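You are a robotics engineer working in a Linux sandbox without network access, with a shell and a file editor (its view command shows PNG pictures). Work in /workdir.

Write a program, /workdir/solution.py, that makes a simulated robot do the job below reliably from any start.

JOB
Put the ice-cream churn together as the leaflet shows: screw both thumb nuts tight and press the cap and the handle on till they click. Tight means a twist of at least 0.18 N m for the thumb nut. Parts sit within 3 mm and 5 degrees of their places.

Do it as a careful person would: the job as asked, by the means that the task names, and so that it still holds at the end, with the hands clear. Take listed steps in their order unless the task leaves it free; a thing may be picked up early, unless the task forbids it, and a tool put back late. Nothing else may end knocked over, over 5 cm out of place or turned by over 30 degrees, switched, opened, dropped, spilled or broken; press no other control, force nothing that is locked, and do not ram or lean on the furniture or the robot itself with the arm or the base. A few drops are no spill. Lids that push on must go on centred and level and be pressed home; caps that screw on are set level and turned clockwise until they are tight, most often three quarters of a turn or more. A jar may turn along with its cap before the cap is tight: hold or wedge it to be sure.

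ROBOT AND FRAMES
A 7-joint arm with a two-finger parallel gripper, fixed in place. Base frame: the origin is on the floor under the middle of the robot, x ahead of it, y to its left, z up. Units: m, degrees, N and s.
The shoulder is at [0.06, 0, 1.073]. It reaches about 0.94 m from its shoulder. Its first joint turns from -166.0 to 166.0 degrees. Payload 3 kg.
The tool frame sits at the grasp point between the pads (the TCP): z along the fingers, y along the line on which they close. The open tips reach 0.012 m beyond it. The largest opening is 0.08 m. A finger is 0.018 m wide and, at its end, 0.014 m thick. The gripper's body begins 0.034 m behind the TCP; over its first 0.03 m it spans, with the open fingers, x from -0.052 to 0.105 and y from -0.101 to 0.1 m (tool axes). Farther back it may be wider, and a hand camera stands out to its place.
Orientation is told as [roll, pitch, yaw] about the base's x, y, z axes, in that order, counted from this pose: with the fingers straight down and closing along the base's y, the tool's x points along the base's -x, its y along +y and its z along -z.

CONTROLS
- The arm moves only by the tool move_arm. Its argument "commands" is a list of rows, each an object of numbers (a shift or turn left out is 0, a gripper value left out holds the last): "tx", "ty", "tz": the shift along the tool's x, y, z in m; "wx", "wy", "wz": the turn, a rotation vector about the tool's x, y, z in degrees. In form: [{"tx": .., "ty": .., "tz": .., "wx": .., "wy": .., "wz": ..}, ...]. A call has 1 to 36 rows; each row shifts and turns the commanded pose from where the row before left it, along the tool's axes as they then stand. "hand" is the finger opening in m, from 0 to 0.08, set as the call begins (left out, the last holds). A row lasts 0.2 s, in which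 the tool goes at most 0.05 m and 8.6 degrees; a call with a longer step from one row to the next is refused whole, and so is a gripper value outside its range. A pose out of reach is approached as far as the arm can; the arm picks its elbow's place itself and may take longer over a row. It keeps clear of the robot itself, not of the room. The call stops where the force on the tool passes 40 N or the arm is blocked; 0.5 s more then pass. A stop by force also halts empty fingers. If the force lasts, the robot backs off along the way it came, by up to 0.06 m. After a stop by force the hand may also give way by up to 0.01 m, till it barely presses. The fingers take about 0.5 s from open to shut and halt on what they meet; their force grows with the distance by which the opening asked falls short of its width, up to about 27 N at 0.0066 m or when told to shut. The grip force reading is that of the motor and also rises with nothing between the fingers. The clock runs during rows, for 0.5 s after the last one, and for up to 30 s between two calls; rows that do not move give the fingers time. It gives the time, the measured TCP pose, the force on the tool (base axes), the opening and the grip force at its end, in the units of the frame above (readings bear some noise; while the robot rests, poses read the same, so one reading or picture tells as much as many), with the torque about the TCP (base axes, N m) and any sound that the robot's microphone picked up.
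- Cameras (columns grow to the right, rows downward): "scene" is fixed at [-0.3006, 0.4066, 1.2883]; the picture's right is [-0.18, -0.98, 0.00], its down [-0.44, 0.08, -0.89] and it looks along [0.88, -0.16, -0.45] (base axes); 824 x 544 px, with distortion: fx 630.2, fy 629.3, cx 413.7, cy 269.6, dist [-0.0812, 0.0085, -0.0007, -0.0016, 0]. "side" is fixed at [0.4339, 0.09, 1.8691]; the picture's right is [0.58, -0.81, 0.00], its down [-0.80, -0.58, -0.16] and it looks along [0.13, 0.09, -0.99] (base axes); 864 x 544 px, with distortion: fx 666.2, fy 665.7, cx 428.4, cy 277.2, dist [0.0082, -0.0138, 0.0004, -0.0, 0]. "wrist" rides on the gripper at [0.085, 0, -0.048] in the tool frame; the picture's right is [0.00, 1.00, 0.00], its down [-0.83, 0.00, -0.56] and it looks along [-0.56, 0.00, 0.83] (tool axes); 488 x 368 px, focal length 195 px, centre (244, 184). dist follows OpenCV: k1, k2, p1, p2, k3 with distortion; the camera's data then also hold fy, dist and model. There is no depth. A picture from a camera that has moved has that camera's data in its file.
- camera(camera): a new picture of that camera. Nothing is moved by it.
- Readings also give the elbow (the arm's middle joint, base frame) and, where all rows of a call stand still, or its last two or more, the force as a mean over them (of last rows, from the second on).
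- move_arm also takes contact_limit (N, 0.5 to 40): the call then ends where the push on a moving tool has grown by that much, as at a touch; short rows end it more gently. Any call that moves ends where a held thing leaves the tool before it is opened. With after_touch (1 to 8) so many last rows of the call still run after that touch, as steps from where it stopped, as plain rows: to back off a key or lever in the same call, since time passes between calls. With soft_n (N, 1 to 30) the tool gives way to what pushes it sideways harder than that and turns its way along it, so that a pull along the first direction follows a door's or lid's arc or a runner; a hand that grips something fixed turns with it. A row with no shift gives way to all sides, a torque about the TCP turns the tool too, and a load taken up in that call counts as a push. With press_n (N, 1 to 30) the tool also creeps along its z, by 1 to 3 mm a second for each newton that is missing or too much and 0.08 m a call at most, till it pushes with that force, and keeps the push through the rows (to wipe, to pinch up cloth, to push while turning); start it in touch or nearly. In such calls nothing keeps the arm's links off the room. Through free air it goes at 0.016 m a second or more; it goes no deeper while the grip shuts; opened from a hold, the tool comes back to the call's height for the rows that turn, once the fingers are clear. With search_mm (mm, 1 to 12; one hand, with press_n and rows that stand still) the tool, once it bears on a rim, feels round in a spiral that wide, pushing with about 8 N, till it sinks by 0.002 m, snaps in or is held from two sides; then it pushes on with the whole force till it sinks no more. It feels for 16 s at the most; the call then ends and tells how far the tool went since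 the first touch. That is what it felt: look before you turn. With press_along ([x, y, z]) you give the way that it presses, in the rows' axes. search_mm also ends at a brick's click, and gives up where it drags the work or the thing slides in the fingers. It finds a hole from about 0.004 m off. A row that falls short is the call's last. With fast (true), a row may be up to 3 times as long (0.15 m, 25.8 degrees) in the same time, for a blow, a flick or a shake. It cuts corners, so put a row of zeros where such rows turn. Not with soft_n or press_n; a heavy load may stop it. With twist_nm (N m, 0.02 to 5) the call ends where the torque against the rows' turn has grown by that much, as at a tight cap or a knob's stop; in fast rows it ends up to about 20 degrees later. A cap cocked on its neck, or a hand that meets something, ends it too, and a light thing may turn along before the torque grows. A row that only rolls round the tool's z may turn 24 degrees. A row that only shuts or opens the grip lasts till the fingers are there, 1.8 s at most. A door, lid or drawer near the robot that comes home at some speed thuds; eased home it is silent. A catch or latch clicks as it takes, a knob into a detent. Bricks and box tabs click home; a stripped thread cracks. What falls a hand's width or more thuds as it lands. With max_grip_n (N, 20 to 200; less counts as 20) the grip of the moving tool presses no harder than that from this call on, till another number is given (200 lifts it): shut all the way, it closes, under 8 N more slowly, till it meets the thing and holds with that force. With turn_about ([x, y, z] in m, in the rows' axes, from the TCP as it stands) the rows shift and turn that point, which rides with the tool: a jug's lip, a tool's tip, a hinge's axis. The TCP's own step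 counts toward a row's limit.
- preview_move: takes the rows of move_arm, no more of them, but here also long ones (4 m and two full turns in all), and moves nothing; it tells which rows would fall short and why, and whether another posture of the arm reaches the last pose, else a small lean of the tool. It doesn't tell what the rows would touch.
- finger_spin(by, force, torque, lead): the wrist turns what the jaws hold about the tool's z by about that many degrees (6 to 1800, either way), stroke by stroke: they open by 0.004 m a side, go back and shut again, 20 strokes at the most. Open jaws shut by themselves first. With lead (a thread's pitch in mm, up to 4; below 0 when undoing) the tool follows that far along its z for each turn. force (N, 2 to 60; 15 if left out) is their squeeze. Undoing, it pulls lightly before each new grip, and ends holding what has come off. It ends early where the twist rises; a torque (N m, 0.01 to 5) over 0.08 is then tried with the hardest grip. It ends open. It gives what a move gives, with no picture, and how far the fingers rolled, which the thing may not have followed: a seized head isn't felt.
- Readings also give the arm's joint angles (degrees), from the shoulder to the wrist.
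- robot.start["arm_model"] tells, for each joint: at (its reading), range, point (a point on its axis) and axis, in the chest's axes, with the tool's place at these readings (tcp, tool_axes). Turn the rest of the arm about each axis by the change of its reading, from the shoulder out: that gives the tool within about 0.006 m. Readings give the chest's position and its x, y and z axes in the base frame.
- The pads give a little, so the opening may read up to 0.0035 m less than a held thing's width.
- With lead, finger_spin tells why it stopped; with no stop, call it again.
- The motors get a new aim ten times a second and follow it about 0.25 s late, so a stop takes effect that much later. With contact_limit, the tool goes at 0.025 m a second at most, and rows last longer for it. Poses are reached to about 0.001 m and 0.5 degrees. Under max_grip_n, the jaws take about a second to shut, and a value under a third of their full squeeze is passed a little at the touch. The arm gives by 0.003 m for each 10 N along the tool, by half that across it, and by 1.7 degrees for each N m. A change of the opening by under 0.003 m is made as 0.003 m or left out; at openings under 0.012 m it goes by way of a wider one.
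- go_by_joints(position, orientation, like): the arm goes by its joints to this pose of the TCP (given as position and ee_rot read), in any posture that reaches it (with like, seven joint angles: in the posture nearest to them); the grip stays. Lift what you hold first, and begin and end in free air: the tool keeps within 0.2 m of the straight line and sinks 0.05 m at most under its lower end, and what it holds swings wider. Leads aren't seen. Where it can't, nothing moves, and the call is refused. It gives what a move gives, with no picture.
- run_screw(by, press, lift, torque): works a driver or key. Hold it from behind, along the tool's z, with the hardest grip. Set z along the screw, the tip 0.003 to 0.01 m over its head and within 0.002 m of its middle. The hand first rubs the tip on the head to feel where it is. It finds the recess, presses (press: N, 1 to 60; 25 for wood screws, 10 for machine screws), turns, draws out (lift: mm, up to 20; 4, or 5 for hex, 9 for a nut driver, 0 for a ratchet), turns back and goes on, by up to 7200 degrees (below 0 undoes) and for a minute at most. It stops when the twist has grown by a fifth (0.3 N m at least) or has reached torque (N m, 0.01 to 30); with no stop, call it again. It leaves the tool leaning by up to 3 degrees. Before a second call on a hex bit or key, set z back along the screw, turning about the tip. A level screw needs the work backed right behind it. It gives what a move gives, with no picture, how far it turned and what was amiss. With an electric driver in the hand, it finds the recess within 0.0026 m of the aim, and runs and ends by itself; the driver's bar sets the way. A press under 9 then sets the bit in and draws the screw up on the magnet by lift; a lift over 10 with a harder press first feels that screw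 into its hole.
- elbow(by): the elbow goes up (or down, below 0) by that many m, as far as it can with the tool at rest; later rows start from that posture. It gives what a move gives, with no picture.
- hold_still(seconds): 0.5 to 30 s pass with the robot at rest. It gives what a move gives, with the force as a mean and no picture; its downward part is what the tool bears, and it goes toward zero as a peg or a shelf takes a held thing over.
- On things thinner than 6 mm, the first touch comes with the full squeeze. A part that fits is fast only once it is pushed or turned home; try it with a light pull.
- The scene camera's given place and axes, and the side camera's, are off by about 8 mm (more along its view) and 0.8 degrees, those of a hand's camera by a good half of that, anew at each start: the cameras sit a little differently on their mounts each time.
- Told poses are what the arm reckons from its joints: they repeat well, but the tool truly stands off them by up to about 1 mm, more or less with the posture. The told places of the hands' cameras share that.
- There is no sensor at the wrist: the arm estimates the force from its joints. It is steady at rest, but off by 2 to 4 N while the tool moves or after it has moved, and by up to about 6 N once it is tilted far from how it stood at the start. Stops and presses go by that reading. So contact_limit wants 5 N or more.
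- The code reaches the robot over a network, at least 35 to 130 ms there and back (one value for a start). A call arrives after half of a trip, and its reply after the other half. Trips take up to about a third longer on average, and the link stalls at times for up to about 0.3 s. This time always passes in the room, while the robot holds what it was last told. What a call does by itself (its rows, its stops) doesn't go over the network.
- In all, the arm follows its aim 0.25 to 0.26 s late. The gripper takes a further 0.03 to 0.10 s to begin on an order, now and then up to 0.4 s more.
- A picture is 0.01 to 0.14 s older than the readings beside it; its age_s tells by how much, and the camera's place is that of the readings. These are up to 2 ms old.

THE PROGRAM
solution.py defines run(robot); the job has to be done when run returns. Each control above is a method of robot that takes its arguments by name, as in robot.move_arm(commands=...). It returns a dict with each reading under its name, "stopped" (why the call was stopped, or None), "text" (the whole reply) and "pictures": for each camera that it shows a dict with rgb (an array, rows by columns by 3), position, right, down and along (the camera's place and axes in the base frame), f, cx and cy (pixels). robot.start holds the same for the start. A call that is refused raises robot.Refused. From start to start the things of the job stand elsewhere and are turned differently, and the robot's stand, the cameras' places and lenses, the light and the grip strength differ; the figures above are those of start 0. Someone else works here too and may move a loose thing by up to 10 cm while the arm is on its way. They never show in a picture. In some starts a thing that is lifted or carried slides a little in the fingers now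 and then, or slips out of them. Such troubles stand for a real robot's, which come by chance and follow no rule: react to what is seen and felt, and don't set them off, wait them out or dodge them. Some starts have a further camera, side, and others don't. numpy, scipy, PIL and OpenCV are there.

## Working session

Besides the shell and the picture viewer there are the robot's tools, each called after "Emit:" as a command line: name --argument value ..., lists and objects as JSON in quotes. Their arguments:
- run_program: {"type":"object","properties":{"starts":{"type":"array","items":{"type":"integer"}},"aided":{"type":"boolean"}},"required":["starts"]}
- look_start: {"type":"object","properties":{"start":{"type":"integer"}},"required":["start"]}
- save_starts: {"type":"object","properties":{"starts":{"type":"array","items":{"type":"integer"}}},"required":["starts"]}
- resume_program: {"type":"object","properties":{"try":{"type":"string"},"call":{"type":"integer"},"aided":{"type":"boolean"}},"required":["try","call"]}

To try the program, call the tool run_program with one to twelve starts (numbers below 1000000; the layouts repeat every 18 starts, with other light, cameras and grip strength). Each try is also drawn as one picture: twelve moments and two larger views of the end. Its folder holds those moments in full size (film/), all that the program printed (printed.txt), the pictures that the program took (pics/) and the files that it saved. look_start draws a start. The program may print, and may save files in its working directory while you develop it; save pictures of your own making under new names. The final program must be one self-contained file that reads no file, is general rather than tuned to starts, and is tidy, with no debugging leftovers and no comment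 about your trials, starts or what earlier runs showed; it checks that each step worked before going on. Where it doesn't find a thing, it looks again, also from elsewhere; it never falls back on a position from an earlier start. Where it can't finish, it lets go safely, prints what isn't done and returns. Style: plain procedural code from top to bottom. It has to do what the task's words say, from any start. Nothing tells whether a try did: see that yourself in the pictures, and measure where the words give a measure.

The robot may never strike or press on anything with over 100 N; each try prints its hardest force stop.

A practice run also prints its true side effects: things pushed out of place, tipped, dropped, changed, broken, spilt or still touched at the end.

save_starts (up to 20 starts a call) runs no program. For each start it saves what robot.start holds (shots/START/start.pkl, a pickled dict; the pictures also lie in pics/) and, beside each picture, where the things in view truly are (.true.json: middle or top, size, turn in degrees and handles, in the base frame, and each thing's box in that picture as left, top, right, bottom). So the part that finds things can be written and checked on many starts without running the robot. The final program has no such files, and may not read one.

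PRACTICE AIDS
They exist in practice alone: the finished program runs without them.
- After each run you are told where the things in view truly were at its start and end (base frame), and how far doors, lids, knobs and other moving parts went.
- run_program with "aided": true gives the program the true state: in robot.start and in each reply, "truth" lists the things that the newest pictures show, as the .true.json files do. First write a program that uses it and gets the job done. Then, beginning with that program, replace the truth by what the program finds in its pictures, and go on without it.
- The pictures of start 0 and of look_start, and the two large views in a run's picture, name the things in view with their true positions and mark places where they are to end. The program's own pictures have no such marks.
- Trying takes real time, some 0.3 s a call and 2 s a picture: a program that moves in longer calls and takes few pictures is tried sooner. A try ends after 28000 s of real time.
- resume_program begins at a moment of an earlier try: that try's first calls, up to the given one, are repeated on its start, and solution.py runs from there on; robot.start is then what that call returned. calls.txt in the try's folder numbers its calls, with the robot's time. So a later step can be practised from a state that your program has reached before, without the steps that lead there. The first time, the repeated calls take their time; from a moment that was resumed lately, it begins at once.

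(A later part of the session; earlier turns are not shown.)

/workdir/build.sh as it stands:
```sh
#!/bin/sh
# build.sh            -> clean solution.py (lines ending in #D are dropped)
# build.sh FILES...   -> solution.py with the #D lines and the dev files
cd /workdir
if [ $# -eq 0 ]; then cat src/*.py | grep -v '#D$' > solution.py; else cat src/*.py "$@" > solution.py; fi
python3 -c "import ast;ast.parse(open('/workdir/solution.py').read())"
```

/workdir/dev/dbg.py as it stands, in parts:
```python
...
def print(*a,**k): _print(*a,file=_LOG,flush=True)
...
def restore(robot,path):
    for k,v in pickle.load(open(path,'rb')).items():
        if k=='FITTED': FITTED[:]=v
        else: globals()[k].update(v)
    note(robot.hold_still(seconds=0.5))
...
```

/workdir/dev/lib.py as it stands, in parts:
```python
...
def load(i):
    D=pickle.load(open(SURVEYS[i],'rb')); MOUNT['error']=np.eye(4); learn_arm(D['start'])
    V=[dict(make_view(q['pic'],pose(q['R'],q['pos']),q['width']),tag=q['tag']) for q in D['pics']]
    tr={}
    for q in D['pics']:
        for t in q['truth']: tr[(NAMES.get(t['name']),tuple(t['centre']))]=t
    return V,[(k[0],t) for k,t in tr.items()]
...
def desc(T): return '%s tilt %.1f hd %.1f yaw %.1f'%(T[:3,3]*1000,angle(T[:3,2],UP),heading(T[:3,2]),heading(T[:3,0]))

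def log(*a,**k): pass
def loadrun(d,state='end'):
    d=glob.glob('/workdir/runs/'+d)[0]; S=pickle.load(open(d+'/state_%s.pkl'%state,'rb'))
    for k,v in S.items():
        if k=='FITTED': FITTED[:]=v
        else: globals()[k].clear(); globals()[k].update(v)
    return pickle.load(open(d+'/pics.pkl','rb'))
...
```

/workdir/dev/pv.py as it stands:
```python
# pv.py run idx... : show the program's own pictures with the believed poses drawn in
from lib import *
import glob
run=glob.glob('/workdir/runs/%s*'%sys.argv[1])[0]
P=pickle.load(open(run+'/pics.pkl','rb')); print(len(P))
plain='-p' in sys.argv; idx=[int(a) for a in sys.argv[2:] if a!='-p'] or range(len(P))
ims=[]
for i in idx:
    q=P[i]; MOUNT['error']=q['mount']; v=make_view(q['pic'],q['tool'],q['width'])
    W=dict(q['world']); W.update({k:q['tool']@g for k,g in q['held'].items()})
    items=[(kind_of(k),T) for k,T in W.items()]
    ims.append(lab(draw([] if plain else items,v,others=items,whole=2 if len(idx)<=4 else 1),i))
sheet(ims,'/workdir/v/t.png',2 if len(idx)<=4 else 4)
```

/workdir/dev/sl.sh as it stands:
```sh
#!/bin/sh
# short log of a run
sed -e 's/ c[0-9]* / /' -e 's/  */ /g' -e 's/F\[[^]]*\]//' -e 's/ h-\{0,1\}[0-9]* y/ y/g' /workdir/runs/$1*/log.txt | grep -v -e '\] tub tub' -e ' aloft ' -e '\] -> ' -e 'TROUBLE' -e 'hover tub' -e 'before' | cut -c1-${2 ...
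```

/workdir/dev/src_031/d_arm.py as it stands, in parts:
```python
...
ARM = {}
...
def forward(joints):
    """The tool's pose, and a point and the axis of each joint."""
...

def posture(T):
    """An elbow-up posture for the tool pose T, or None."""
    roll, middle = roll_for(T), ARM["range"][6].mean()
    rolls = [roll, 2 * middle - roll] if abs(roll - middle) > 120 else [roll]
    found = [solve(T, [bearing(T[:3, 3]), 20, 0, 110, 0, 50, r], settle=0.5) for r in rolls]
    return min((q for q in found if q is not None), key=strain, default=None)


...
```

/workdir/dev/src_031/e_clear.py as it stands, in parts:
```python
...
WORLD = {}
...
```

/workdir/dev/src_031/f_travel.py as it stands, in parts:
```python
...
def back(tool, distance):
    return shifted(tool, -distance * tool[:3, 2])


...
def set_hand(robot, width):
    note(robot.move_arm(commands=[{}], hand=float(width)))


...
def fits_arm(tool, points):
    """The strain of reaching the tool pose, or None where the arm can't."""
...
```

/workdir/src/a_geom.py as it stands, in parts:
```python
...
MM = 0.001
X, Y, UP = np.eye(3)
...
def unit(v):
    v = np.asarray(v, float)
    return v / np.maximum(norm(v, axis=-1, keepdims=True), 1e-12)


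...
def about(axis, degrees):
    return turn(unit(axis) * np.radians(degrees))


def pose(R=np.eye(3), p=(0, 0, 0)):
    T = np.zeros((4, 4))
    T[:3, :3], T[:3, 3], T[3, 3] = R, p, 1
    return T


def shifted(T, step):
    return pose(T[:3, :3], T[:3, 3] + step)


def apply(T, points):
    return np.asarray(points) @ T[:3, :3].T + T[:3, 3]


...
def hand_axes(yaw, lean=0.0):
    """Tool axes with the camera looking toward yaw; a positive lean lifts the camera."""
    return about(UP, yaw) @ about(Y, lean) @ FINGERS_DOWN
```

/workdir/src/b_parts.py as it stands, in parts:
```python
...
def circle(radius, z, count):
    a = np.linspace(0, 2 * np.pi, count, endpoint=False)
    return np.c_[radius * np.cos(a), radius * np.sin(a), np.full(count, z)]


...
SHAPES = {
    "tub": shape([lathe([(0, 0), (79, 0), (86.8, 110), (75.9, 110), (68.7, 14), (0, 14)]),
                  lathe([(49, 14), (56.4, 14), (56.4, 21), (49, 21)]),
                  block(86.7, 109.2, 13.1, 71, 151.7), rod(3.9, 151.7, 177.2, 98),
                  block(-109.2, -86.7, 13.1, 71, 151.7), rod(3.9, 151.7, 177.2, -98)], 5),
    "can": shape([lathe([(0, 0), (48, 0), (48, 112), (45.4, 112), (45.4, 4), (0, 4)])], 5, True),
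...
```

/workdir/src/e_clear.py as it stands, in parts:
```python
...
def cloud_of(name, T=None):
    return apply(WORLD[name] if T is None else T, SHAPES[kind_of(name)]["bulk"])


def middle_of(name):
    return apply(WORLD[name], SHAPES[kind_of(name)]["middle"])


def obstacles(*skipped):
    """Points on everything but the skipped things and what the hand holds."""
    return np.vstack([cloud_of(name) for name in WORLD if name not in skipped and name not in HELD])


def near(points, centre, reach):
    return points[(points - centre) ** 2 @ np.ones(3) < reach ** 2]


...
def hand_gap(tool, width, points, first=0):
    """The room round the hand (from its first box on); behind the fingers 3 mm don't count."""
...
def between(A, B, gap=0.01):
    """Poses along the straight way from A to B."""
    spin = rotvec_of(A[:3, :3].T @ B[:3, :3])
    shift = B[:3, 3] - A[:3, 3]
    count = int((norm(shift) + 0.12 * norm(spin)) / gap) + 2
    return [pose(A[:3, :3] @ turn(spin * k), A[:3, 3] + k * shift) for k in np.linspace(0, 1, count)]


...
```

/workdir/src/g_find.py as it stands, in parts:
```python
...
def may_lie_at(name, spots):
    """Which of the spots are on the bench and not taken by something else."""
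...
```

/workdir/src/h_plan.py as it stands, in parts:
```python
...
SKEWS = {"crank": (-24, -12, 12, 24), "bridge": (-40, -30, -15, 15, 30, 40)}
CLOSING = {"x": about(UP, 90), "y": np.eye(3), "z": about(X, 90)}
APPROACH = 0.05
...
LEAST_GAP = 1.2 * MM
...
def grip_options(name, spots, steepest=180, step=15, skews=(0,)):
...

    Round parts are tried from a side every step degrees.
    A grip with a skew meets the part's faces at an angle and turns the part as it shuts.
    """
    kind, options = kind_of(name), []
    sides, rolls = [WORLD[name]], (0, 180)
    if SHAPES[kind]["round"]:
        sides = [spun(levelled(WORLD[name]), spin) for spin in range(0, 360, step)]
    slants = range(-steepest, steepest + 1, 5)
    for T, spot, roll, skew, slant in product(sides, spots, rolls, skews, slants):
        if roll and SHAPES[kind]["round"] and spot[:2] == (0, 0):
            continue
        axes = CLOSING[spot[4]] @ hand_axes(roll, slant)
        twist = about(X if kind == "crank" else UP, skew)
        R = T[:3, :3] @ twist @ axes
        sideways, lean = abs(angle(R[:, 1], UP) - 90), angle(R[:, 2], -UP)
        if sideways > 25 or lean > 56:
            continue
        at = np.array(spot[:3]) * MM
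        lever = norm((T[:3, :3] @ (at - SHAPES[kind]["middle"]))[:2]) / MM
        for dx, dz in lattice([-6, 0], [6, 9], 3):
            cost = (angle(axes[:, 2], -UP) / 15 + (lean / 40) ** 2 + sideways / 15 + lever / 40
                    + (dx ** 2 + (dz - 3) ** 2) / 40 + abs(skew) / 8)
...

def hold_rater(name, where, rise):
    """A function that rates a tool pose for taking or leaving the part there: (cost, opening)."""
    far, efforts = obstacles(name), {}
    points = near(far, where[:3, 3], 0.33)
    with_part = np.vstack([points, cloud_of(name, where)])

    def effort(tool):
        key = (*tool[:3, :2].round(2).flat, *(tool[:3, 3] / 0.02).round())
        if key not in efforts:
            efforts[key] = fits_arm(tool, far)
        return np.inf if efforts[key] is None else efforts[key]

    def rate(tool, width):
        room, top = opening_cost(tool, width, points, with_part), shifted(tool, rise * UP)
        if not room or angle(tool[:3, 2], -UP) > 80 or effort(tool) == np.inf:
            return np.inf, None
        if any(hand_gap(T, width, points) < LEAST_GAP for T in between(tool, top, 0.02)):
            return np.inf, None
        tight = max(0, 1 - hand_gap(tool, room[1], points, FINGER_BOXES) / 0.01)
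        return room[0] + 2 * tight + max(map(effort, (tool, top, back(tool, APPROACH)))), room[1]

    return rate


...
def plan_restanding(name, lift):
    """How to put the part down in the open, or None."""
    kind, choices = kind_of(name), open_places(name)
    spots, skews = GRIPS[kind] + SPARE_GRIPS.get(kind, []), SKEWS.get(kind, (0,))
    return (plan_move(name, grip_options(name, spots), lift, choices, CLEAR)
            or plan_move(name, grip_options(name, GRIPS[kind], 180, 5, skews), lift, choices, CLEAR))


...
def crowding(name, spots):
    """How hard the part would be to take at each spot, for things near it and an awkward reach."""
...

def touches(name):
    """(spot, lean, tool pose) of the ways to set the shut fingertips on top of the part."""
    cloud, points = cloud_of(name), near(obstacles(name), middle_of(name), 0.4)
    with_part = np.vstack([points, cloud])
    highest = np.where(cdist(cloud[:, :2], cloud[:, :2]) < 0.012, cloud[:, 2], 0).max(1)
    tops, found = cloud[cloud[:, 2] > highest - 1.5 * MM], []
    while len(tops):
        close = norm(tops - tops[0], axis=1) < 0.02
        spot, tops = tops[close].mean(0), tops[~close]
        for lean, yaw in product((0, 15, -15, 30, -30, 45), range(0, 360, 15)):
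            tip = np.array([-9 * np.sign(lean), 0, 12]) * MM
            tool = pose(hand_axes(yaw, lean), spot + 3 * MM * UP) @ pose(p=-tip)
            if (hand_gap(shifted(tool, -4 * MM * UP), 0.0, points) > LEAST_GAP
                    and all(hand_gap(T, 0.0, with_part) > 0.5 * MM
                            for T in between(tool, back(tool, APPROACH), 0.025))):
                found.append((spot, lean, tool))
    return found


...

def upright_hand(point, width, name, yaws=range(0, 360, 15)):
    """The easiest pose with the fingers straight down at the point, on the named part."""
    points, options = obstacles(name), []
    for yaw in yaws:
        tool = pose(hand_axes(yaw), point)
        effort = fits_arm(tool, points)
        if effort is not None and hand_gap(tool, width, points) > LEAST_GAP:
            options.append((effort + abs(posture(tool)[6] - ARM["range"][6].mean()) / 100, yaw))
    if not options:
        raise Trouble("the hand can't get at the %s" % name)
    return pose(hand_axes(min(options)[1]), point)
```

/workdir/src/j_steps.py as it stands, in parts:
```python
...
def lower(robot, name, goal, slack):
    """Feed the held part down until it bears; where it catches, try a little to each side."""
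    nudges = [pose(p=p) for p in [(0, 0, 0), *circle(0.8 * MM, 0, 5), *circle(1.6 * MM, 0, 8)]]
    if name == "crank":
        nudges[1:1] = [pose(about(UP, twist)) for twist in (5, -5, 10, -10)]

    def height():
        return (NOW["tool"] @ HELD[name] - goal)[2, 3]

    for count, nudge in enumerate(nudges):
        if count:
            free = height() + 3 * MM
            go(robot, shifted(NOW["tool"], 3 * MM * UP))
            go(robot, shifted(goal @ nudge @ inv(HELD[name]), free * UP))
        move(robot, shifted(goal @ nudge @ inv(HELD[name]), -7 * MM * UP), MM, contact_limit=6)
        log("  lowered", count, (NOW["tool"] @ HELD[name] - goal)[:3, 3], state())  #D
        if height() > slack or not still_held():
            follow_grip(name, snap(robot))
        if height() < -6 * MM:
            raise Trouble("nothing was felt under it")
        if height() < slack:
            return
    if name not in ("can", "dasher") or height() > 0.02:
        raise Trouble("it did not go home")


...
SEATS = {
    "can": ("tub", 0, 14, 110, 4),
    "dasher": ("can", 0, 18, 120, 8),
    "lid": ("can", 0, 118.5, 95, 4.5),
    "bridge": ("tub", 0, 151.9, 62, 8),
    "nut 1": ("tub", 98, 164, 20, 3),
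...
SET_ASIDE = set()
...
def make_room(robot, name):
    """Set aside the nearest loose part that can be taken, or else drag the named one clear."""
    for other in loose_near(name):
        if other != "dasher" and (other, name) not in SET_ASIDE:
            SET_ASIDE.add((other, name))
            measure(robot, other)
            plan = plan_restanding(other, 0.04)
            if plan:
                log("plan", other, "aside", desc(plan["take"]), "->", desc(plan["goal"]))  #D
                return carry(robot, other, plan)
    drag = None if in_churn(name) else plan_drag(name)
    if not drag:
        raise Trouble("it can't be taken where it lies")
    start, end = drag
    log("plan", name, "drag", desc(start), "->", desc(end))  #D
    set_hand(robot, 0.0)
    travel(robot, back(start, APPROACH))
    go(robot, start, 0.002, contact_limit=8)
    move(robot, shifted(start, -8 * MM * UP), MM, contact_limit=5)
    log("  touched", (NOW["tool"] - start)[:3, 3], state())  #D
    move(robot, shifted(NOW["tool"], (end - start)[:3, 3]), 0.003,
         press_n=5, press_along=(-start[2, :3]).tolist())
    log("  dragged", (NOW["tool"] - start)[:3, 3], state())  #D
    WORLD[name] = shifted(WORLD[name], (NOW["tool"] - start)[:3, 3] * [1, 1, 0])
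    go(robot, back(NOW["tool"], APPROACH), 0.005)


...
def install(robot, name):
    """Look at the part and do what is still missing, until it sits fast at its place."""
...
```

View /workdir/v/t.png

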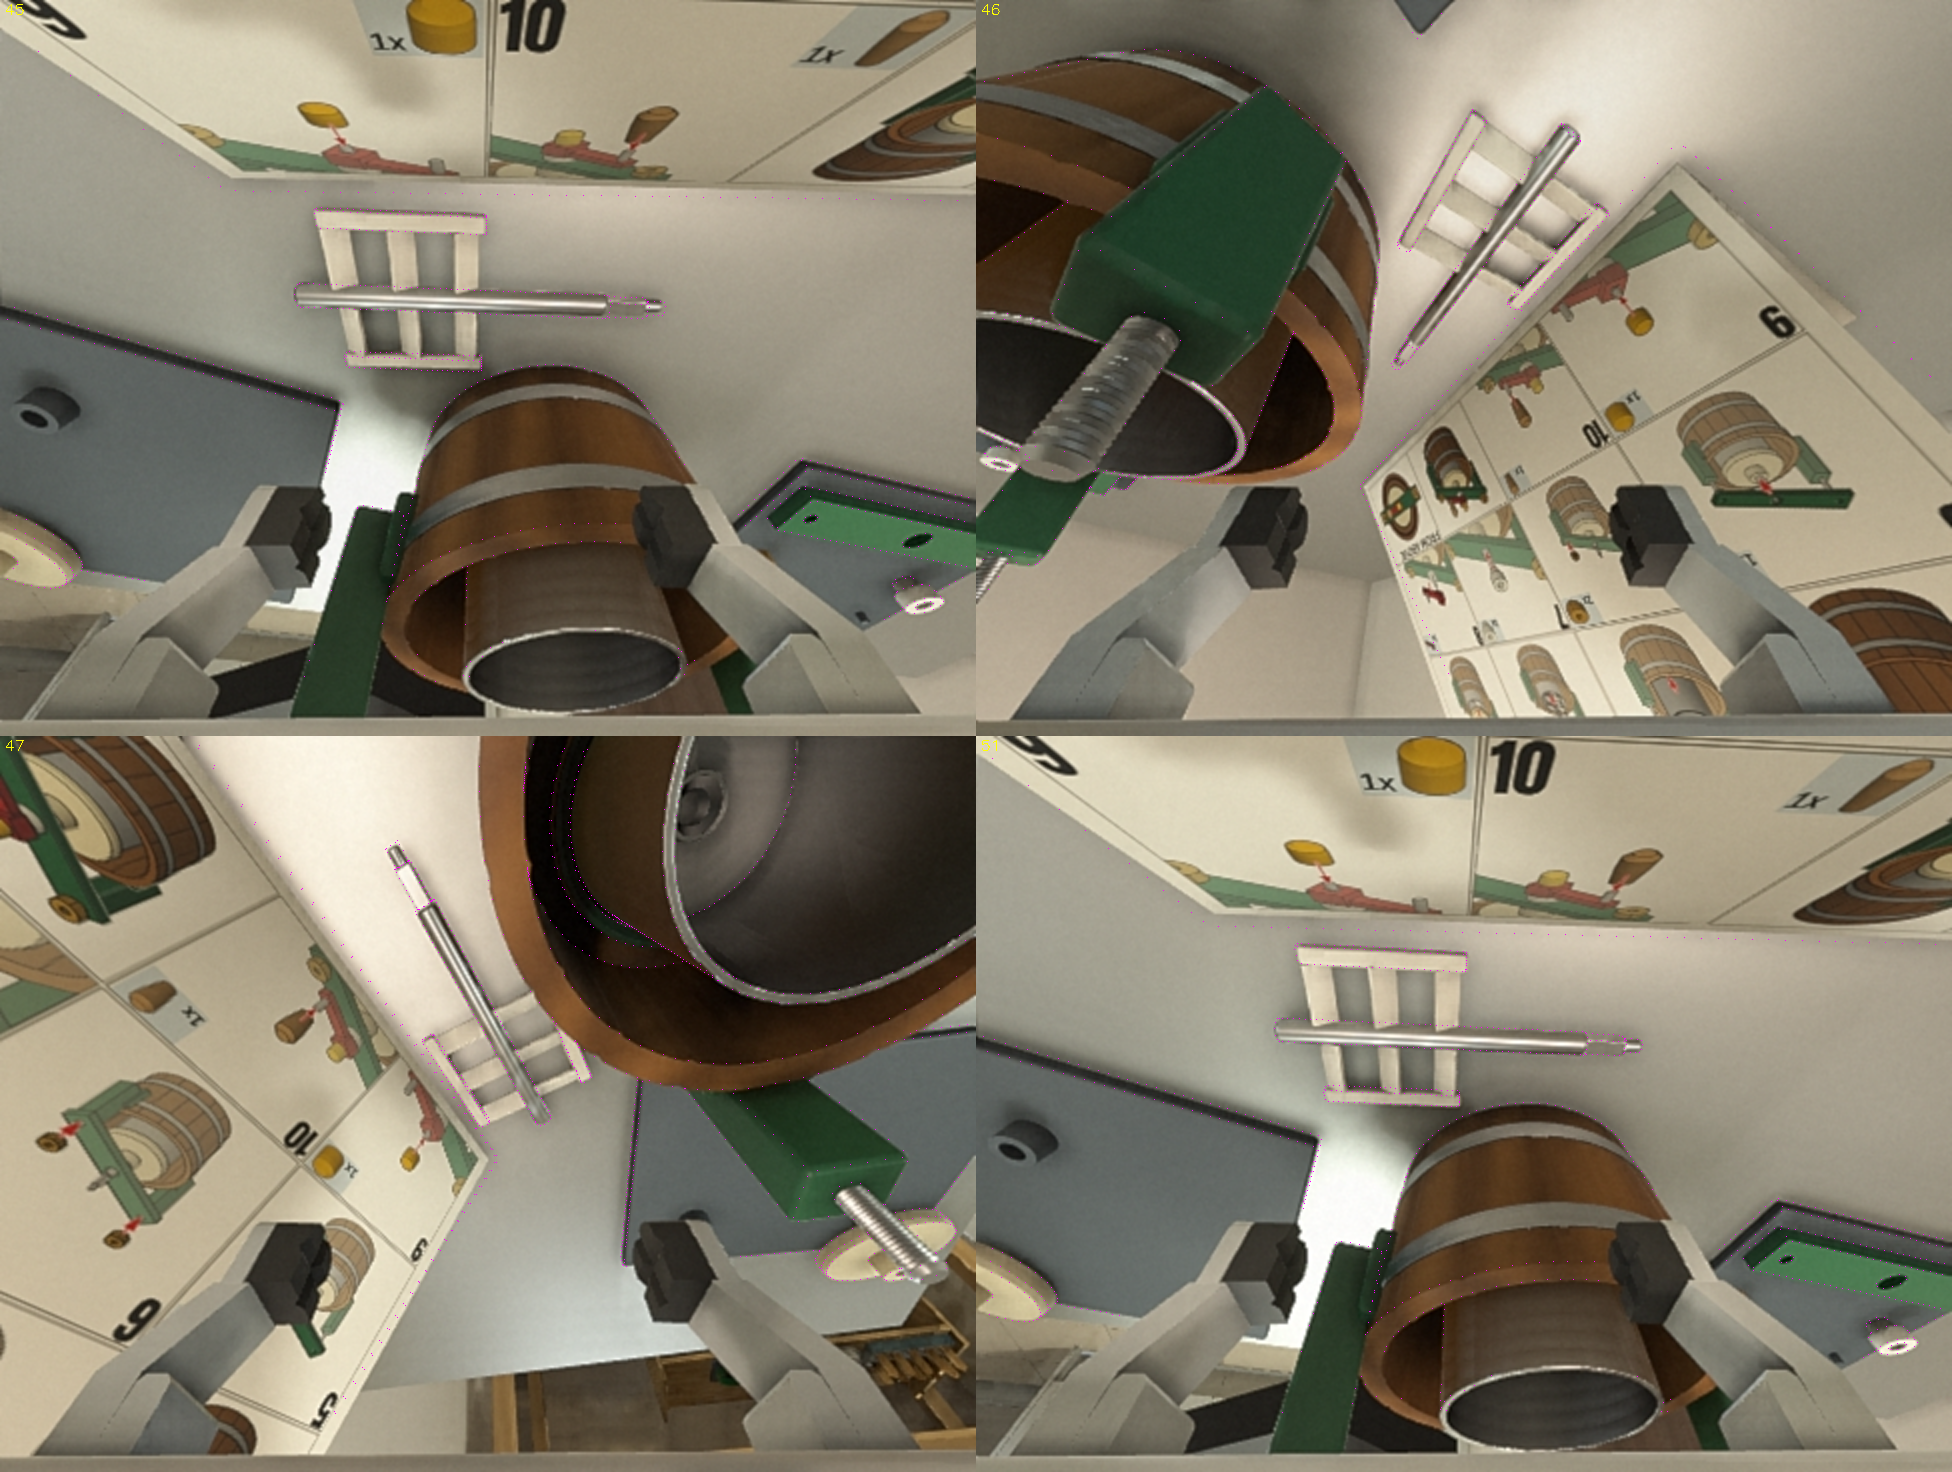

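```bash
cd /workdir; python3 - <<'E'
p='src/h_plan.py'; s=open(p).read()
a=s.index('def hold_rater'); b=s.index('    def rate(tool, width):')
s=s[:a]+'''def effort_rater(points):
    """A function that gives the arm's strain at a tool pose; like poses share one answer."""
    efforts = {}

    def effort(tool):
        key = (*tool[:3, :2].round(2).flat, *(tool[:3, 3] / 0.02).round())
        if key not in efforts:
            efforts[key] = fits_arm(tool, points)
        return np.inf if efforts[key] is None else efforts[key]

    return effort


def hold_rater(name, where, rise):
    """A function that rates a tool pose for taking or leaving the part there: (cost, opening)."""
    effort, points = effort_rater(obstacles(name)), near(obstacles(name), where[:3, 3], 0.33)
    with_part = np.vstack([points, cloud_of(name, where)])

'''+s[b:]
a=s.index('def touches'); b=s.index('def upright_hand')
s=s[:a]+'''def top_spots(name):
    """Spots on the part that have nothing higher beside them."""
    cloud, spots = cloud_of(name), []
    highest = np.where(cdist(cloud[:, :2], cloud[:, :2]) < 0.012, cloud[:, 2], 0).max(1)
    tops = cloud[cloud[:, 2] > highest - 1.5 * MM]
    while len(tops):
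        close = norm(tops - tops[0], axis=1) < 0.02
        spots.append(tops[close].mean(0))
        tops = tops[~close]
    return spots


def touches(spot):
    """(cost, opening, tool pose) of the ways to hold a fingertip just over the spot."""
    hands = (0, 0, 0), (0, 15, 10), (0, -15, -10), (0.08, 0, 46), (0.08, 0, -46)
    for (opening, roll, y), lean, yaw in product(hands, (0, 15, -15, 30, -30, 45), range(0, 360, 15)):
        tip = pose(p=np.array([-9 * np.sign(lean), y, 12]) * MM)
        tool = pose(hand_axes(yaw, lean) @ about(X, roll), spot + 4 * MM * UP) @ inv(tip)
        yield (abs(lean) + 2 * abs(roll)) / 3000 + opening / 5, opening, tool


def plan_drag(name):
    """(opening, tool pose from, to) for dragging the part clear under a fingertip, or None."""
    cloud, middle, points = cloud_of(name), middle_of(name), obstacles(name)
    tree, steps = cKDTree(points), np.vstack([circle(r, 0, 36) for r in (0.03, 0.06, 0.09)])
    least, effort = min(tree.query(cloud)[0].min() - MM, 3 * MM), effort_rater(points)
    gains = crowding(name, middle[None]) - crowding(name, middle + steps)
    useful = (gains > 5 * MM) & may_lie_at(name, middle + steps + 0.04 * unit(steps))
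    useful &= [tree.query(np.linspace(cloud, cloud + step, 12))[0].min() > least for step in steps]
    points, options = near(points, middle, 0.45), []
    with_part = np.vstack([points, cloud])

    def free(tool, opening):
        return hand_gap(shifted(tool, -5 * MM * UP), opening, points) > LEAST_GAP

    for spot in top_spots(name) if useful.any() else ():
        ahead, aside = unit(steps) @ (spot - middle), np.cross(spot - middle, unit(steps))[:, 2]
        costs = 0.3 * (abs(aside) + np.maximum(-ahead, 0)) - gains
        for cost, opening, tool in touches(spot):
            coming = between(tool, back(tool, APPROACH), 0.025)
            if free(tool, opening) and all(hand_gap(T, opening, with_part) > 0.5 * MM for T in coming):
                options += [(cost + costs[i], opening, tool, steps[i]) for i in np.flatnonzero(useful)]
    for _, opening, start, step in sorted(options, key=lambda option: option[0]):
        end = shifted(start, step)
        if effort(start) + effort(end) < np.inf and all(free(T, opening) for T in between(end, start)):
            return opening, start, end
    return None


'''+s[b:]
open(p,'w').write(s)
p='src/j_steps.py'; s=open(p).read()
s=s.replace('''    start, end = drag
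    log("plan", name, "drag", desc(start), "->", desc(end))  #D
    set_hand(robot, 0.0)''','''    opening, start, end = drag
    log("plan", name, "drag", opening, desc(start), "->", desc(end))  #D
    set_hand(robot, opening)''').replace("shifted(start, -8 * MM * UP), MM, contact_limit=5","shifted(start, -9 * MM * UP), MM, contact_limit=5")
open(p,'w').write(s)
E
cd dev; cat > t_x.py <<'E'
from t_lie import *
print([ (apply(pose(hand_axes(0,0)@about(X,15)),[0,y,0])[2]) for y in (10,-10)])
for r,name,i in (('037_start74','dasher',None),('037_start87','bridge',71)):
    P=loadrun(r)
    if i: WORLD.clear(); WORLD.update(P[i+1]['world'])
    t0=time.time(); d=plan_drag(name); print(time.time()-t0, d and [d[0]]+[desc(inv(WORLD['tub'])@T) for T in d[1:]])
    if d:
        step=(d[2]-d[1])[:3,3]
        WORLD[name]=shifted(WORLD[name],step); print('plan after',plan_restanding(name,.04) is not None)
E
OMP_NUM_THREADS=1 python3 t_x.py
```

```text
[np.float64(-2.5881904510252074), np.float64(2.5881904510252074)]
8.02817988395691 [0, '[-151.31   86.69   29.03] tilt 165.0 hd 47.8 yaw 137.8', '[-230.91   44.69   29.03] tilt 165.0 hd 47.8 yaw 137.8']
plan after True
107.6373200416565 [0, '[263.22 155.78  31.09] tilt 135.0 hd 115.7 yaw 115.7', '[174.79 139.01  31.09] tilt 135.0 hd 115.7 yaw 115.7']
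plan after True
```

```bash
cd /workdir; python3 - <<'E'
p='src/d_arm.py'; s=open(p).read()
s=s.replace('''def posture(T):
    """An elbow-up posture for the tool pose T, or None."""
''','''def too_far(T):
    """Whether the wrist would lie beyond the stretched arm at the tool pose T."""
    shoulder, elbow, wrist = ARM["point"][[1, 3, 5]]
    a, b = apply(inv(T), shoulder), apply(inv(ARM["tool"]), wrist)
    distance = np.hypot(norm(a[:2]) - norm(b[:2]), a[2] - b[2])
    return distance > norm(elbow - shoulder) + norm(wrist - elbow)


def posture(T):
    """An elbow-up posture for the tool pose T, or None."""
    if too_far(T):
        return None
''')
open(p,'w').write(s)
E
cd dev; cat >> t_x.py <<'E'
print(ARM['point'],apply(inv(ARM['tool']),ARM['point'][5]))
rng=np.random.default_rng(0); lo,hi=ARM['range'].T; n=0
for _ in range(3000):
    q=rng.uniform(lo,hi); q[3]=rng.uniform(20,40); n+=too_far(forward(q)[0])
print('false',n)
E
OMP_NUM_THREADS=1 python3 t_x.py
cat > x8.py <<'E'
CASES={331:('037_start74','can','dasher',47),574:('037_start87','lid','bridge',71)}
def xrun(robot):
    d,st,name,i=CASES[int(robot.start['time'])]
    restore(robot,'/workdir/runs/%s/state_%s.pkl'%(d,st))
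    WORLD.update(pickle.load(open('/workdir/runs/%s/pics.pkl'%d,'rb'))[i+1]['world'])
    if name=='bridge': SET_ASIDE.update((o,name) for o in SEATS)
    install(robot,name); print('INSTALLED',name)
E
cd ..; ./build.sh dev/dbg.py dev/x8.py
```

```text
[np.float64(-2.5881904510252074), np.float64(2.5881904510252074)]
8.572369813919067 [0, '[-151.31   86.69   29.03] tilt 165.0 hd 47.8 yaw 137.8', '[-230.91   44.69   29.03] tilt 165.0 hd 47.8 yaw 137.8']
plan after True
41.177725076675415 [0, '[263.22 155.78  31.09] tilt 135.0 hd 115.7 yaw 115.7', '[174.79 139.01  31.09] tilt 135.0 hd 115.7 yaw 115.7']
plan after True
[[ 0.06  0.    1.07]
 [ 0.06  0.    1.07]
 [-0.12  0.05  1.33]
 [-0.06  0.03  1.38]
 [ 0.31 -0.09  1.33]
 [ 0.31 -0.09  1.33]
 [ 0.4  -0.11  1.22]] [ 0.08  0.03 -0.21]
false 0
```

Emit:
resume_program --try "037_start74" --call 187 --aided true

```text
start 74: the program ran to its end; ended at 942 s after 339 calls; force stops 0; side effects: none; picture: runs/040_start74/film.png
truly, at the start (base frame, m): churn tub middle [0.559, 0.469, 0.829], turned -48.0 degrees; churn can middle [0.316, 0.39, 0.796], turned -143.0 degrees; churn dasher middle [0.337, 0.667, 0.843], turned -52.0 degrees; can lid middle [0.155, 0.609, 0.761], turned -8.0 degrees; churn bridge middle [0.774, 0.265, 0.756], turned -47.0 degrees; white bush middle [0.774, 0.17, 0.76], turned -47.0 degrees; red crank middle [0.655, 0.092, 0.765], turned -87.0 degrees; thumb nut middle [0.501, 0.228, 0.748], turned 28.0 degrees; thumb nut middle [0.55, 0.186, 0.758], turned -77.0 degrees; shaft cap middle [0.667, 0.281, 0.758], turned 61.0 degrees; crank handle middle [0.602, 0.161, 0.762], turned -119.0 degrees; crank board middle [0.705, 0.2, 0.75], turned -47.0 degrees
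truly, at the end (base frame, m): churn tub middle [0.559, 0.469, 0.829], turned -48.0 degrees; churn can middle [0.558, 0.468, 0.81], turned -132.0 degrees; churn dasher middle [0.557, 0.468, 0.851], turned 132.0 degrees; can lid middle [0.155, 0.608, 0.761], turned -9.0 degrees; churn bridge middle [0.774, 0.265, 0.756], turned -47.0 degrees; white bush middle [0.774, 0.17, 0.76], turned -47.0 degrees; red crank middle [0.655, 0.092, 0.765], turned -87.0 degrees; thumb nut middle [0.501, 0.228, 0.748], turned 28.0 degrees; thumb nut middle [0.55, 0.186, 0.758], turned -77.0 degrees; shaft cap middle [0.667, 0.281, 0.758], turned 61.0 degrees; crank handle middle [0.602, 0.161, 0.762], turned -119.0 degrees; leaflet middle [0.752, 0.671, 0.873], turned -31.0 degrees; dasher board middle [0.304, 0.585, 0.752], turned -52.0 degrees; crank board middle [0.705, 0.2, 0.75], turned -47.0 degrees
```

```bash
cd /workdir; sh dev/sl.sh 040 190 | head -70
```

```text
[354 p2] measured dasher 0.52 [507.1 643.9 745.3] t89.5 y-122.3 | err [-0.7 -0.5 0.1] true t90 y-122.0
[354 p2] off seat dasher [ 27.9 126.7 -104.3] 89.50 -74.55
[354 p2] restanding 
[354 p2] plan dasher drag 0 [519.8 635.2 768.9] t165.0 y-120.0 -> [441.8 680.2 768.9] t165.0 y-120.0
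[386 p2] touched [ 0.1 0.4 -1.9]  w0.0 stopped in row 5: the force on the tool changed by as much as was aske 
[393 p2] dragged [-77.7 45.6 -1.9]  w0.0 
[418 p5] measured dasher 0.51 [430.8 689.5 745.8] t89.9 y-121.2 | err [-0. -0.4 0. ] true t90 y-121.0
[418 p5] off seat dasher [ -47.4 173.8 -104.4] 89.88 -73.42
[418 p5] restanding 
[418 p5] plan dasher 9.40 [497. 692.5 756.2] t172.9 y-121.2 -> [303.7 597.1 765.5] t174.9 y-89.9 [37.9 55. 5.7] goal tilt 89
[438 p6] shut [-0.6 -0.2 0.6]  w75.7 
[442 p7] in hand 0.38 slid -0.4 swung 0.5 w75.7 believed | err [ 0.4 -0.5 -0.1] true t90 y-121.0
[442 p7] carry: no free way was found  w75.7 
dasher: no free way was found; trying again
[478 p10] measured dasher 0.48 [429.9 688.9 745.6] t89.9 y-121.4 | err [-0.1 -1.2 -0.2] true t90 y-121.0
[502 p13] measured can 0.68 [557.3 467.6 754.1] t0.2 y80.7 | err [-0.7 -0.2 0.1] true t0 y-132.0
[502 p13] off seat dasher [ -48.4 172.9 -104.7] 89.89 -73.49
[502 p13] restanding 
[502 p13] plan dasher 9.50 [495.7 691.3 755. ] t169.4 y-121.3 -> [342.2 507.5 765.4] t170.0 y45.2 [37.4 55. 2.4] goal tilt 89
[519 p14] shut [ 0.2 -0.1 0.6]  w75.7 
[523 p15] in hand 0.41 slid -1.4 swung -0.4 w75.7 believed | err [ 0.1 -1.1 -0.4] true t90 y-122.0
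[534 p16] in hand 0.29 slid 1.6 swung 6.3 w75.7 believed | err [-0.9 1.4 -0.8] true t89 y45.0
[534 p16] SLIPPED 
[538 p17] in hand 0.34 slid -0.6 swung -2.1 w75.7 believed | err [-0.1 1.9 1.8] true t89 y45.0
[546 p17] lowered 0 [ 0.4 0.2 -0.6]  w75.7 stopped in row 34: the force on the tool changed by as much as was ask 
[568 p20] measured dasher 0.47 [405.3 492.4 756.9] t90.5 y-135.2 | err [-0.9 0.1 0. ] true t90 y45.0
[568 p20] off seat dasher [-217.2 90.2 -94.4] 90.52 -87.33
[568 p20] restanding 
[568 p20] plan dasher 14.90 [329.2 568.4 766.4] t159.3 y-46.1 -> [328.5 659.5 857.4] t110.0 y-142.2 [97.4 0. 46.6] goal tilt 0
[586 p21] shut [ 0.1 0. -0.4]  w11.3 
[590 p22] in hand 0.36 slid 0.6 swung -1.2 w11.3 believed | err [-0.7 0.5 0.5] true t89 y45.0
[596 p22] carry: the arm was stopped on its way  w0.0 the held thing left the tool; the commanded pose is now the measured o ['heard: thud', 'stopped: the held thing left the tool; the comma
dasher: the arm was stopped on its way; trying again
[651 p37] find again dasher 0.46 [0.46] [373.5 770.2 756.1] t90.6 y-48.7 | err [-0.9 -0.9 -0.9] true t90 y-48.0
[699 p40] measured dasher 0.46 [373.7 770.5 756.3] t90.0 y-48.5 | err [-0.5 -0.9 0.4] true t90 y-48.0
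[723 p43] measured can 0.68 [557.4 467.4 754.5] t0.2 y138.9 | err [-0.7 -0.4 0.5] true t0 y-132.0
[723 p43] off seat dasher [-252.8 241.4 -94.1] 89.96 -0.68
[723 p43] restanding 
[723 p43] plan dasher 13.40 [290.2 698.4 767.1] t144.3 y46.9 -> [328.2 659.3 860.2] t125.0 y-142.2 [84.1 0. 72.1] goal tilt 0
[739 p44] shut [ 0.4 0.4 -0. ]  w11.3 
[743 p45] in hand 0.37 slid 0.2 swung -1.8 w11.3 believed | err [-1.4 -1.1 -0. ] true t90 y-48.0
[756 p46] in hand 0.26 slid 1.8 swung -3.2 w11.3 believed | err [-0.9 0.5 1.8] true t1 y126.0
[756 p46] SLIPPED 
[759 p47] in hand 0.29 slid 0.2 swung 0.2 w11.3 believed | err [-0.2 0.8 0.5] true t3 y127.0
[764 p47] lowered 0 [-0.2 0.6 14.6]  w11.3 stopped in row 19: the force on the tool changed by as much as was ask 
[766 p48] in hand 0.31 slid 0.1 swung 0.4 w11.3 believed | err [0.5 0.4 1.1] true t3 y127.0
[770 p48] lowered 1 [-0.3 0.9 14.7]  w11.3 stopped in row 7: the force on the tool changed by as much as was aske 
[771 p49] in hand 0.33 slid 0.2 swung 0.5 w11.3 believed | err [0.5 0.6 1.2] true t3 y127.0
[776 p49] lowered 2 [-0.9 -0.5 14.8]  w11.3 stopped in row 7: the force on the tool changed by as much as was aske 
[777 p50] in hand 0.24 slid 0.3 swung -0.1 w11.3 believed | err [-0.2 1. 0.2] true t4 y127.0
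[782 p50] lowered 3 [ 0.3 -0.2 14.8]  w11.3 stopped in row 7: the force on the tool changed by as much as was aske 
[783 p51] in hand 0.33 slid 0.1 swung 1.0 w11.3 believed | err [-0.1 0.6 0.3] true t3 y127.0
[788 p51] lowered 4 [ 0.4 0.4 15. ]  w11.3 stopped in row 7: the force on the tool changed by as much as was aske 
[789 p52] in hand 0.28 slid 0.3 swung 1.0 w11.3 believed | err [0.1 1.2 0.5] true t3 y127.0
[794 p52] lowered 5 [ 0.6 0.8 14.6]  w11.3 stopped in row 8: the force on the tool changed by as much as was aske 
[795 p53] in hand 0.27 slid -0.0 swung 0.9 w11.3 believed | err [0.3 0.6 1.1] true t4 y127.0
[800 p53] lowered 6 [-0.8 1.5 14.8]  w11.3 stopped in row 7: the force on the tool changed by as much as was aske 
[801 p54] in hand 0.22 slid 0.1 swung 1.3 w11.3 believed | err [-0.1 1.3 1.3] true t4 y127.0
[805 p54] lowered 7 [-1.3 0.1 14.7]  w11.3 stopped in row 7: the force on the tool changed by as much as was aske 
[806 p55] in hand 0.29 slid -0.2 swung 2.0 w11.3 believed | err [0.3 0.9 0.2] true t4 y127.0
[811 p55] lowered 8 [-1.3 -0.8 14.9]  w11.3 stopped in row 7: the force on the tool changed by as much as was aske 
[812 p56] in hand 0.28 slid -0.0 swung 1.6 w11.3 believed | err [0.4 1. 0.4] true t4 y127.0
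[817 p56] lowered 9 [ 0.1 -1.3 15. ]  w11.3 stopped in row 7: the force on the tool changed by as much as was aske 
[818 p57] in hand 0.26 slid 0.3 swung 2.1 w11.3 believed | err [0.3 0.6 0.4] true t4 y127.0
[823 p57] lowered 10 [ 1.4 -1.2 14.8]  w11.3 stopped in row 7: the force on the tool changed by as much as was aske 
[824 p58] in hand 0.32 slid -0.3 swung 2.0 w11.3 believed | err [0.3 0.7 0.2] true t4 y127.0
[829 p58] lowered 11 [ 0.6 -0.6 14.8]  w11.3 stopped in row 7: the force on the tool changed by as much as was aske 
[830 p59] in hand 0.33 slid 0.1 swung 2.1 w11.3 believed | err [0.5 0.3 0.2] true t4 y127.0
[835 p59] lowered 12 [ 2.3 1.7 14.7]  w11.3 stopped in row 7: the force on the tool changed by as much as was aske 
[836 p60] in hand 0.32 slid -0.4 swung 2.5 w11.3 believed | err [0.5 0.5 1.1] true t4 y127.0
```

```bash
cd /workdir; sh dev/sl.sh 040 190 | tail -n +71; cd dev; OMP_NUM_THREADS=1 python3 pv.py 040 48 61
```

```text
[836 p60] SLIPPED 
[844 p60] lowered 13 [0.4 2. 1. ]  w11.3 stopped in row 22: the force on the tool changed by as much as was ask 
[867 p63] measured dasher 0.49 [335.4 665.1 750. ] t0.2 y-53.1 | err [-0.8 -0.6 -0.5] true t0 y127.0
[867 p63] off seat dasher [-222. 197.7 -7.9] 0.15 -5.33
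[867 p63] plan dasher 0.10 [335.1 665.5 922.5] t179.8 y-53.1 -> [557.3 467.7 930.5] t180.0 y-47.8 [ 0. -0. 172.5] goal tilt 0
[882 p64] shut [-0.4 -0.4 -0.7]  w7.8 
[886 p65] in hand 0.54 slid -0.2 swung 0.0 w7.8 believed | err [-0.3 -0.4 0. ] true t1 y127.0
[892 p66] in hand 0.48 slid 0.1 swung 0.0 w7.8 believed | err [0.4 0.3 0.3] true t0 y132.0
[920 p66] lowered 0 [-0.3 1. 0.1]  w7.8 stopped in row 15: the force on the tool changed by as much as was ask 
[942 p69] measured dasher 0.44 [557. 468.6 758. ] t0.2 y-47.6 | err [-0.2 0.4 -0.5] true t0 y132.0
[942 p69] off seat dasher [-0.5 0.7 0. ] 0.19 0.23
INSTALLED dasher
saved end t= 942.0
70
```

View /workdir/v/t.png

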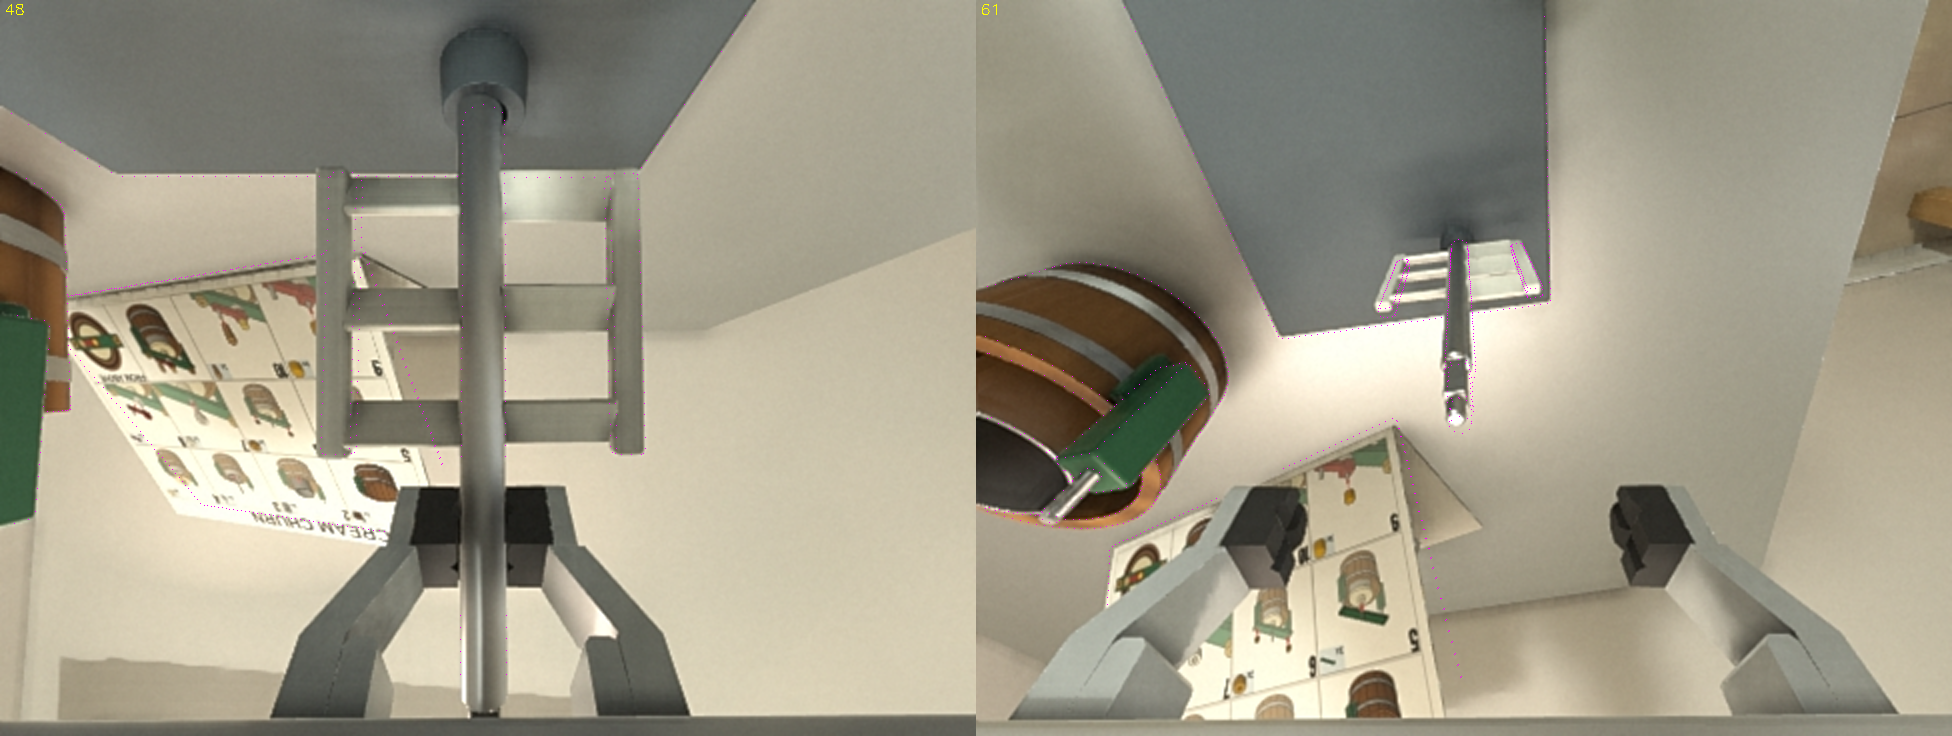

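```bash
cd /workdir; python3 - <<'E'
p='src/j_steps.py'; s=open(p).read()
s=s.replace('''    nudges = [pose(p=p) for p in [(0, 0, 0), *circle(0.8 * MM, 0, 5), *circle(1.6 * MM, 0, 8)]]
''','''    rings = [(0, 1), (0.8, 5), (1.6, 8)] + [(2.4, 12)] * (name == "dasher")
    nudges = [pose(p=p) for radius, count in rings for p in circle(radius * MM, 0, count)]
''')
open(p,'w').write(s)
E
./build.sh dev/dbg.py dev/x8.py
```

```text
(no output)
```

Emit:
resume_program --try "037_start87" --call 311 --aided true

```text
start 87: the program ran to its end; ended at 820 s after 108 calls; force stops 0; side effects: churn nut2 on the floor; picture: runs/041_start87/film.png
truly, at the start (base frame, m): churn tub middle [0.545, 0.43, 0.829], turned -41.0 degrees; churn can middle [0.281, 0.543, 0.806], turned 52.0 degrees; churn dasher middle [0.301, 0.673, 0.843], turned -38.0 degrees; can lid middle [0.161, 0.623, 0.762], turned 164.0 degrees; churn bridge middle [0.868, 0.326, 0.746], turned 125.0 degrees; white bush middle [0.778, 0.177, 0.76], turned -45.0 degrees; red crank middle [0.595, 0.159, 0.765], turned -171.0 degrees; thumb nut middle [0.752, 0.239, 0.758], turned -57.0 degrees; thumb nut middle [0.627, 0.052, 0.748], turned 55.0 degrees; shaft cap middle [0.742, 0.083, 0.758], turned 108.0 degrees; crank handle middle [0.79, 0.277, 0.762], turned -16.0 degrees
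truly, at the end (base frame, m): churn tub middle [0.545, 0.43, 0.829], turned -41.0 degrees; churn can middle [0.545, 0.431, 0.81], turned -61.0 degrees; churn dasher middle [0.545, 0.431, 0.851], turned -41.0 degrees; can lid middle [0.545, 0.431, 0.872], turned -171.0 degrees; churn bridge middle [0.545, 0.431, 0.898], turned 140.0 degrees; white bush middle [0.75, 0.156, 0.76], turned -47.0 degrees; red crank middle [0.563, 0.144, 0.765], turned -174.0 degrees; thumb nut middle [0.723, 0.214, 0.758], turned -58.0 degrees; thumb nut middle [0.516, -0.162, 0.014], turned 158.0 degrees; shaft cap middle [0.709, 0.062, 0.758], turned 105.0 degrees; crank handle middle [0.764, 0.252, 0.762], turned -13.0 degrees; crank board middle [0.67, 0.179, 0.75], turned -49.0 degrees; leaflet middle [0.789, 0.648, 0.873], turned -41.0 degrees; dasher board middle [0.29, 0.586, 0.752], turned -38.0 degrees
```

```bash
cd /workdir; sh dev/sl.sh 041 190 | head -50
```

```text
[593 p2] measured bridge 0.59 [868.4 327.4 739.5] t0.1 y-55.3 | err [ 0.4 1.4 -0.5] true t0 y125.0
[593 p2] off seat bridge [ 323.5 -104.3 -151.6] 0.05 -14.52
[593 p2] restanding 
[593 p2] plan bridge drag 0 [846.1 378. 770.4] t135.0 y75.0 -> [768.1 423. 770.4] t135.0 y75.0
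[636 p2] touched [-5.8 -4.3 -0.2]  w0.0 ['out of reach, approached as far as the arm can: row 10 (row 10: the arm is stretched; short by 0.003 m and 0.0 degrees)']
[642 p2] dragged [-82.5 38.9 -4. ]  w0.0 
[669 p5] measured bridge 0.24 [792.8 367.1 755.9] t84.3 y-52.0 | err [-8.9 -4.5 10.5] true t0 y128.0
[669 p5] searched bridge 0.56 [796.7 369. 739.8] t0.1 y-52.0 | err [-0.3 1. -0.2] true t0 y128.0
[669 p5] off seat bridge [ 251.8 -62.7 -151.3] 0.07 -11.29
[669 p5] restanding 
[669 p5] plan bridge 10.60 [775.2 396.3 756.4] t159.9 y98.0 -> [282.8 576.1 765.5] t160.0 y180.0 [-38.3 0. 3.6] goal tilt 0
[711 p6] shut [-0.6 -0.3 -0.2]  w37.8 ['heard: thud, thud']
[715 p7] refit [0.55, 0.66, 0.61, 0.48, 0.45] | err [-0.3 1. -0.6] true t0 y99.0
[715 p7] in hand 0.65 slid -0.0 swung 0.0 w37.8 believed | err [-0.3 1. -0.6] true t0 y99.0
[725 p8] in hand 0.55 slid -0.3 swung -1.0 w37.8 believed | err [-0.4 0.6 -0.6] true t0 y-180.0
[733 p8] lowered 0 [-0.4 -0.2 0.5]  w37.8 stopped in row 33: the force on the tool changed by as much as was ask 
[750 p11] measured bridge 0.53 [317.3 576.8 749.6] t0.6 y-0.5 | err [-0.7 0.7 -0.4] true t0 y180.0
[750 p11] off seat bridge [-227.6 145. -141.5] 0.57 40.25
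[750 p11] plan bridge 2.30 [352.2 576.3 762.7] t179.4 y179.5 -> [571.4 408.8 904.1] t180.0 y139.3 [35. 0. 13.] goal tilt 0
[768 p12] shut [-0.3 0.6 0.2]  w37.8 
[772 p13] in hand 0.56 slid -0.0 swung 0.6 w37.8 believed | err [-0.2 0.8 -1.2] true t0 y180.0
[780 p14] in hand 0.65 slid 1.0 swung -2.7 w37.8 believed | err [0.3 1.1 2.5] true t2 y139.0
[780 p14] SLIPPED 
[782 p15] in hand 0.64 slid -0.0 swung 0.2 w37.8 believed | err [ 0.6 0.5 -0.4] true t0 y140.0
[797 p15] lowered 0 [ 0.5 -0.4 0.2]  w37.8 stopped in row 31: the force on the tool changed by as much as was ask 
[820 p18] measured bridge 0.59 [545.4 432.2 891.1] t0.4 y-40.5 | err [ 0.3 1.2 -0.9] true t0 y140.0
[820 p18] off seat bridge [0.3 0.6 0. ] 0.40 0.27
INSTALLED bridge
saved end t= 819.5
```

```bash
cd /workdir; python3 - <<'E'
p='src/h_plan.py'; s=open(p).read()
old=s[s.index('    slants = range(-steepest, steepest + 1, 5)\n'):s.index('        R = T[:3, :3] @ twist @ axes')]
new='''    slants, tree = range(-steepest, steepest + 1, 5), cKDTree(obstacles(name))

    @cache
    def sweeps_clear(spot, skew):
        at = np.array(spot[:3]) * MM
        turns = [pose(about(SKEW_AXES[kind], k * skew), at) @ pose(p=-at) for k in (0.3, 0.6, 1)]
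        return all(tree.query(cloud_of(name, WORLD[name] @ T))[0].min() > 3 * MM for T in turns)

    for T, spot, roll, skew, slant in product(sides, spots, rolls, skews, slants):
        if roll and SHAPES[kind]["round"] and spot[:2] == (0, 0):
            continue
        if skew and not sweeps_clear(spot, skew):
            continue
        axes = CLOSING[spot[4]] @ hand_axes(roll, slant)
        twist = about(SKEW_AXES.get(kind, UP), skew)
'''
s=s.replace(old,new).replace('CLOSING = {','SKEW_AXES = {"crank": X, "bridge": UP}\nCLOSING = {')
open(p,'w').write(s)
E
./build.sh dev/dbg.py dev/x8.py
```

```text
(no output)
```

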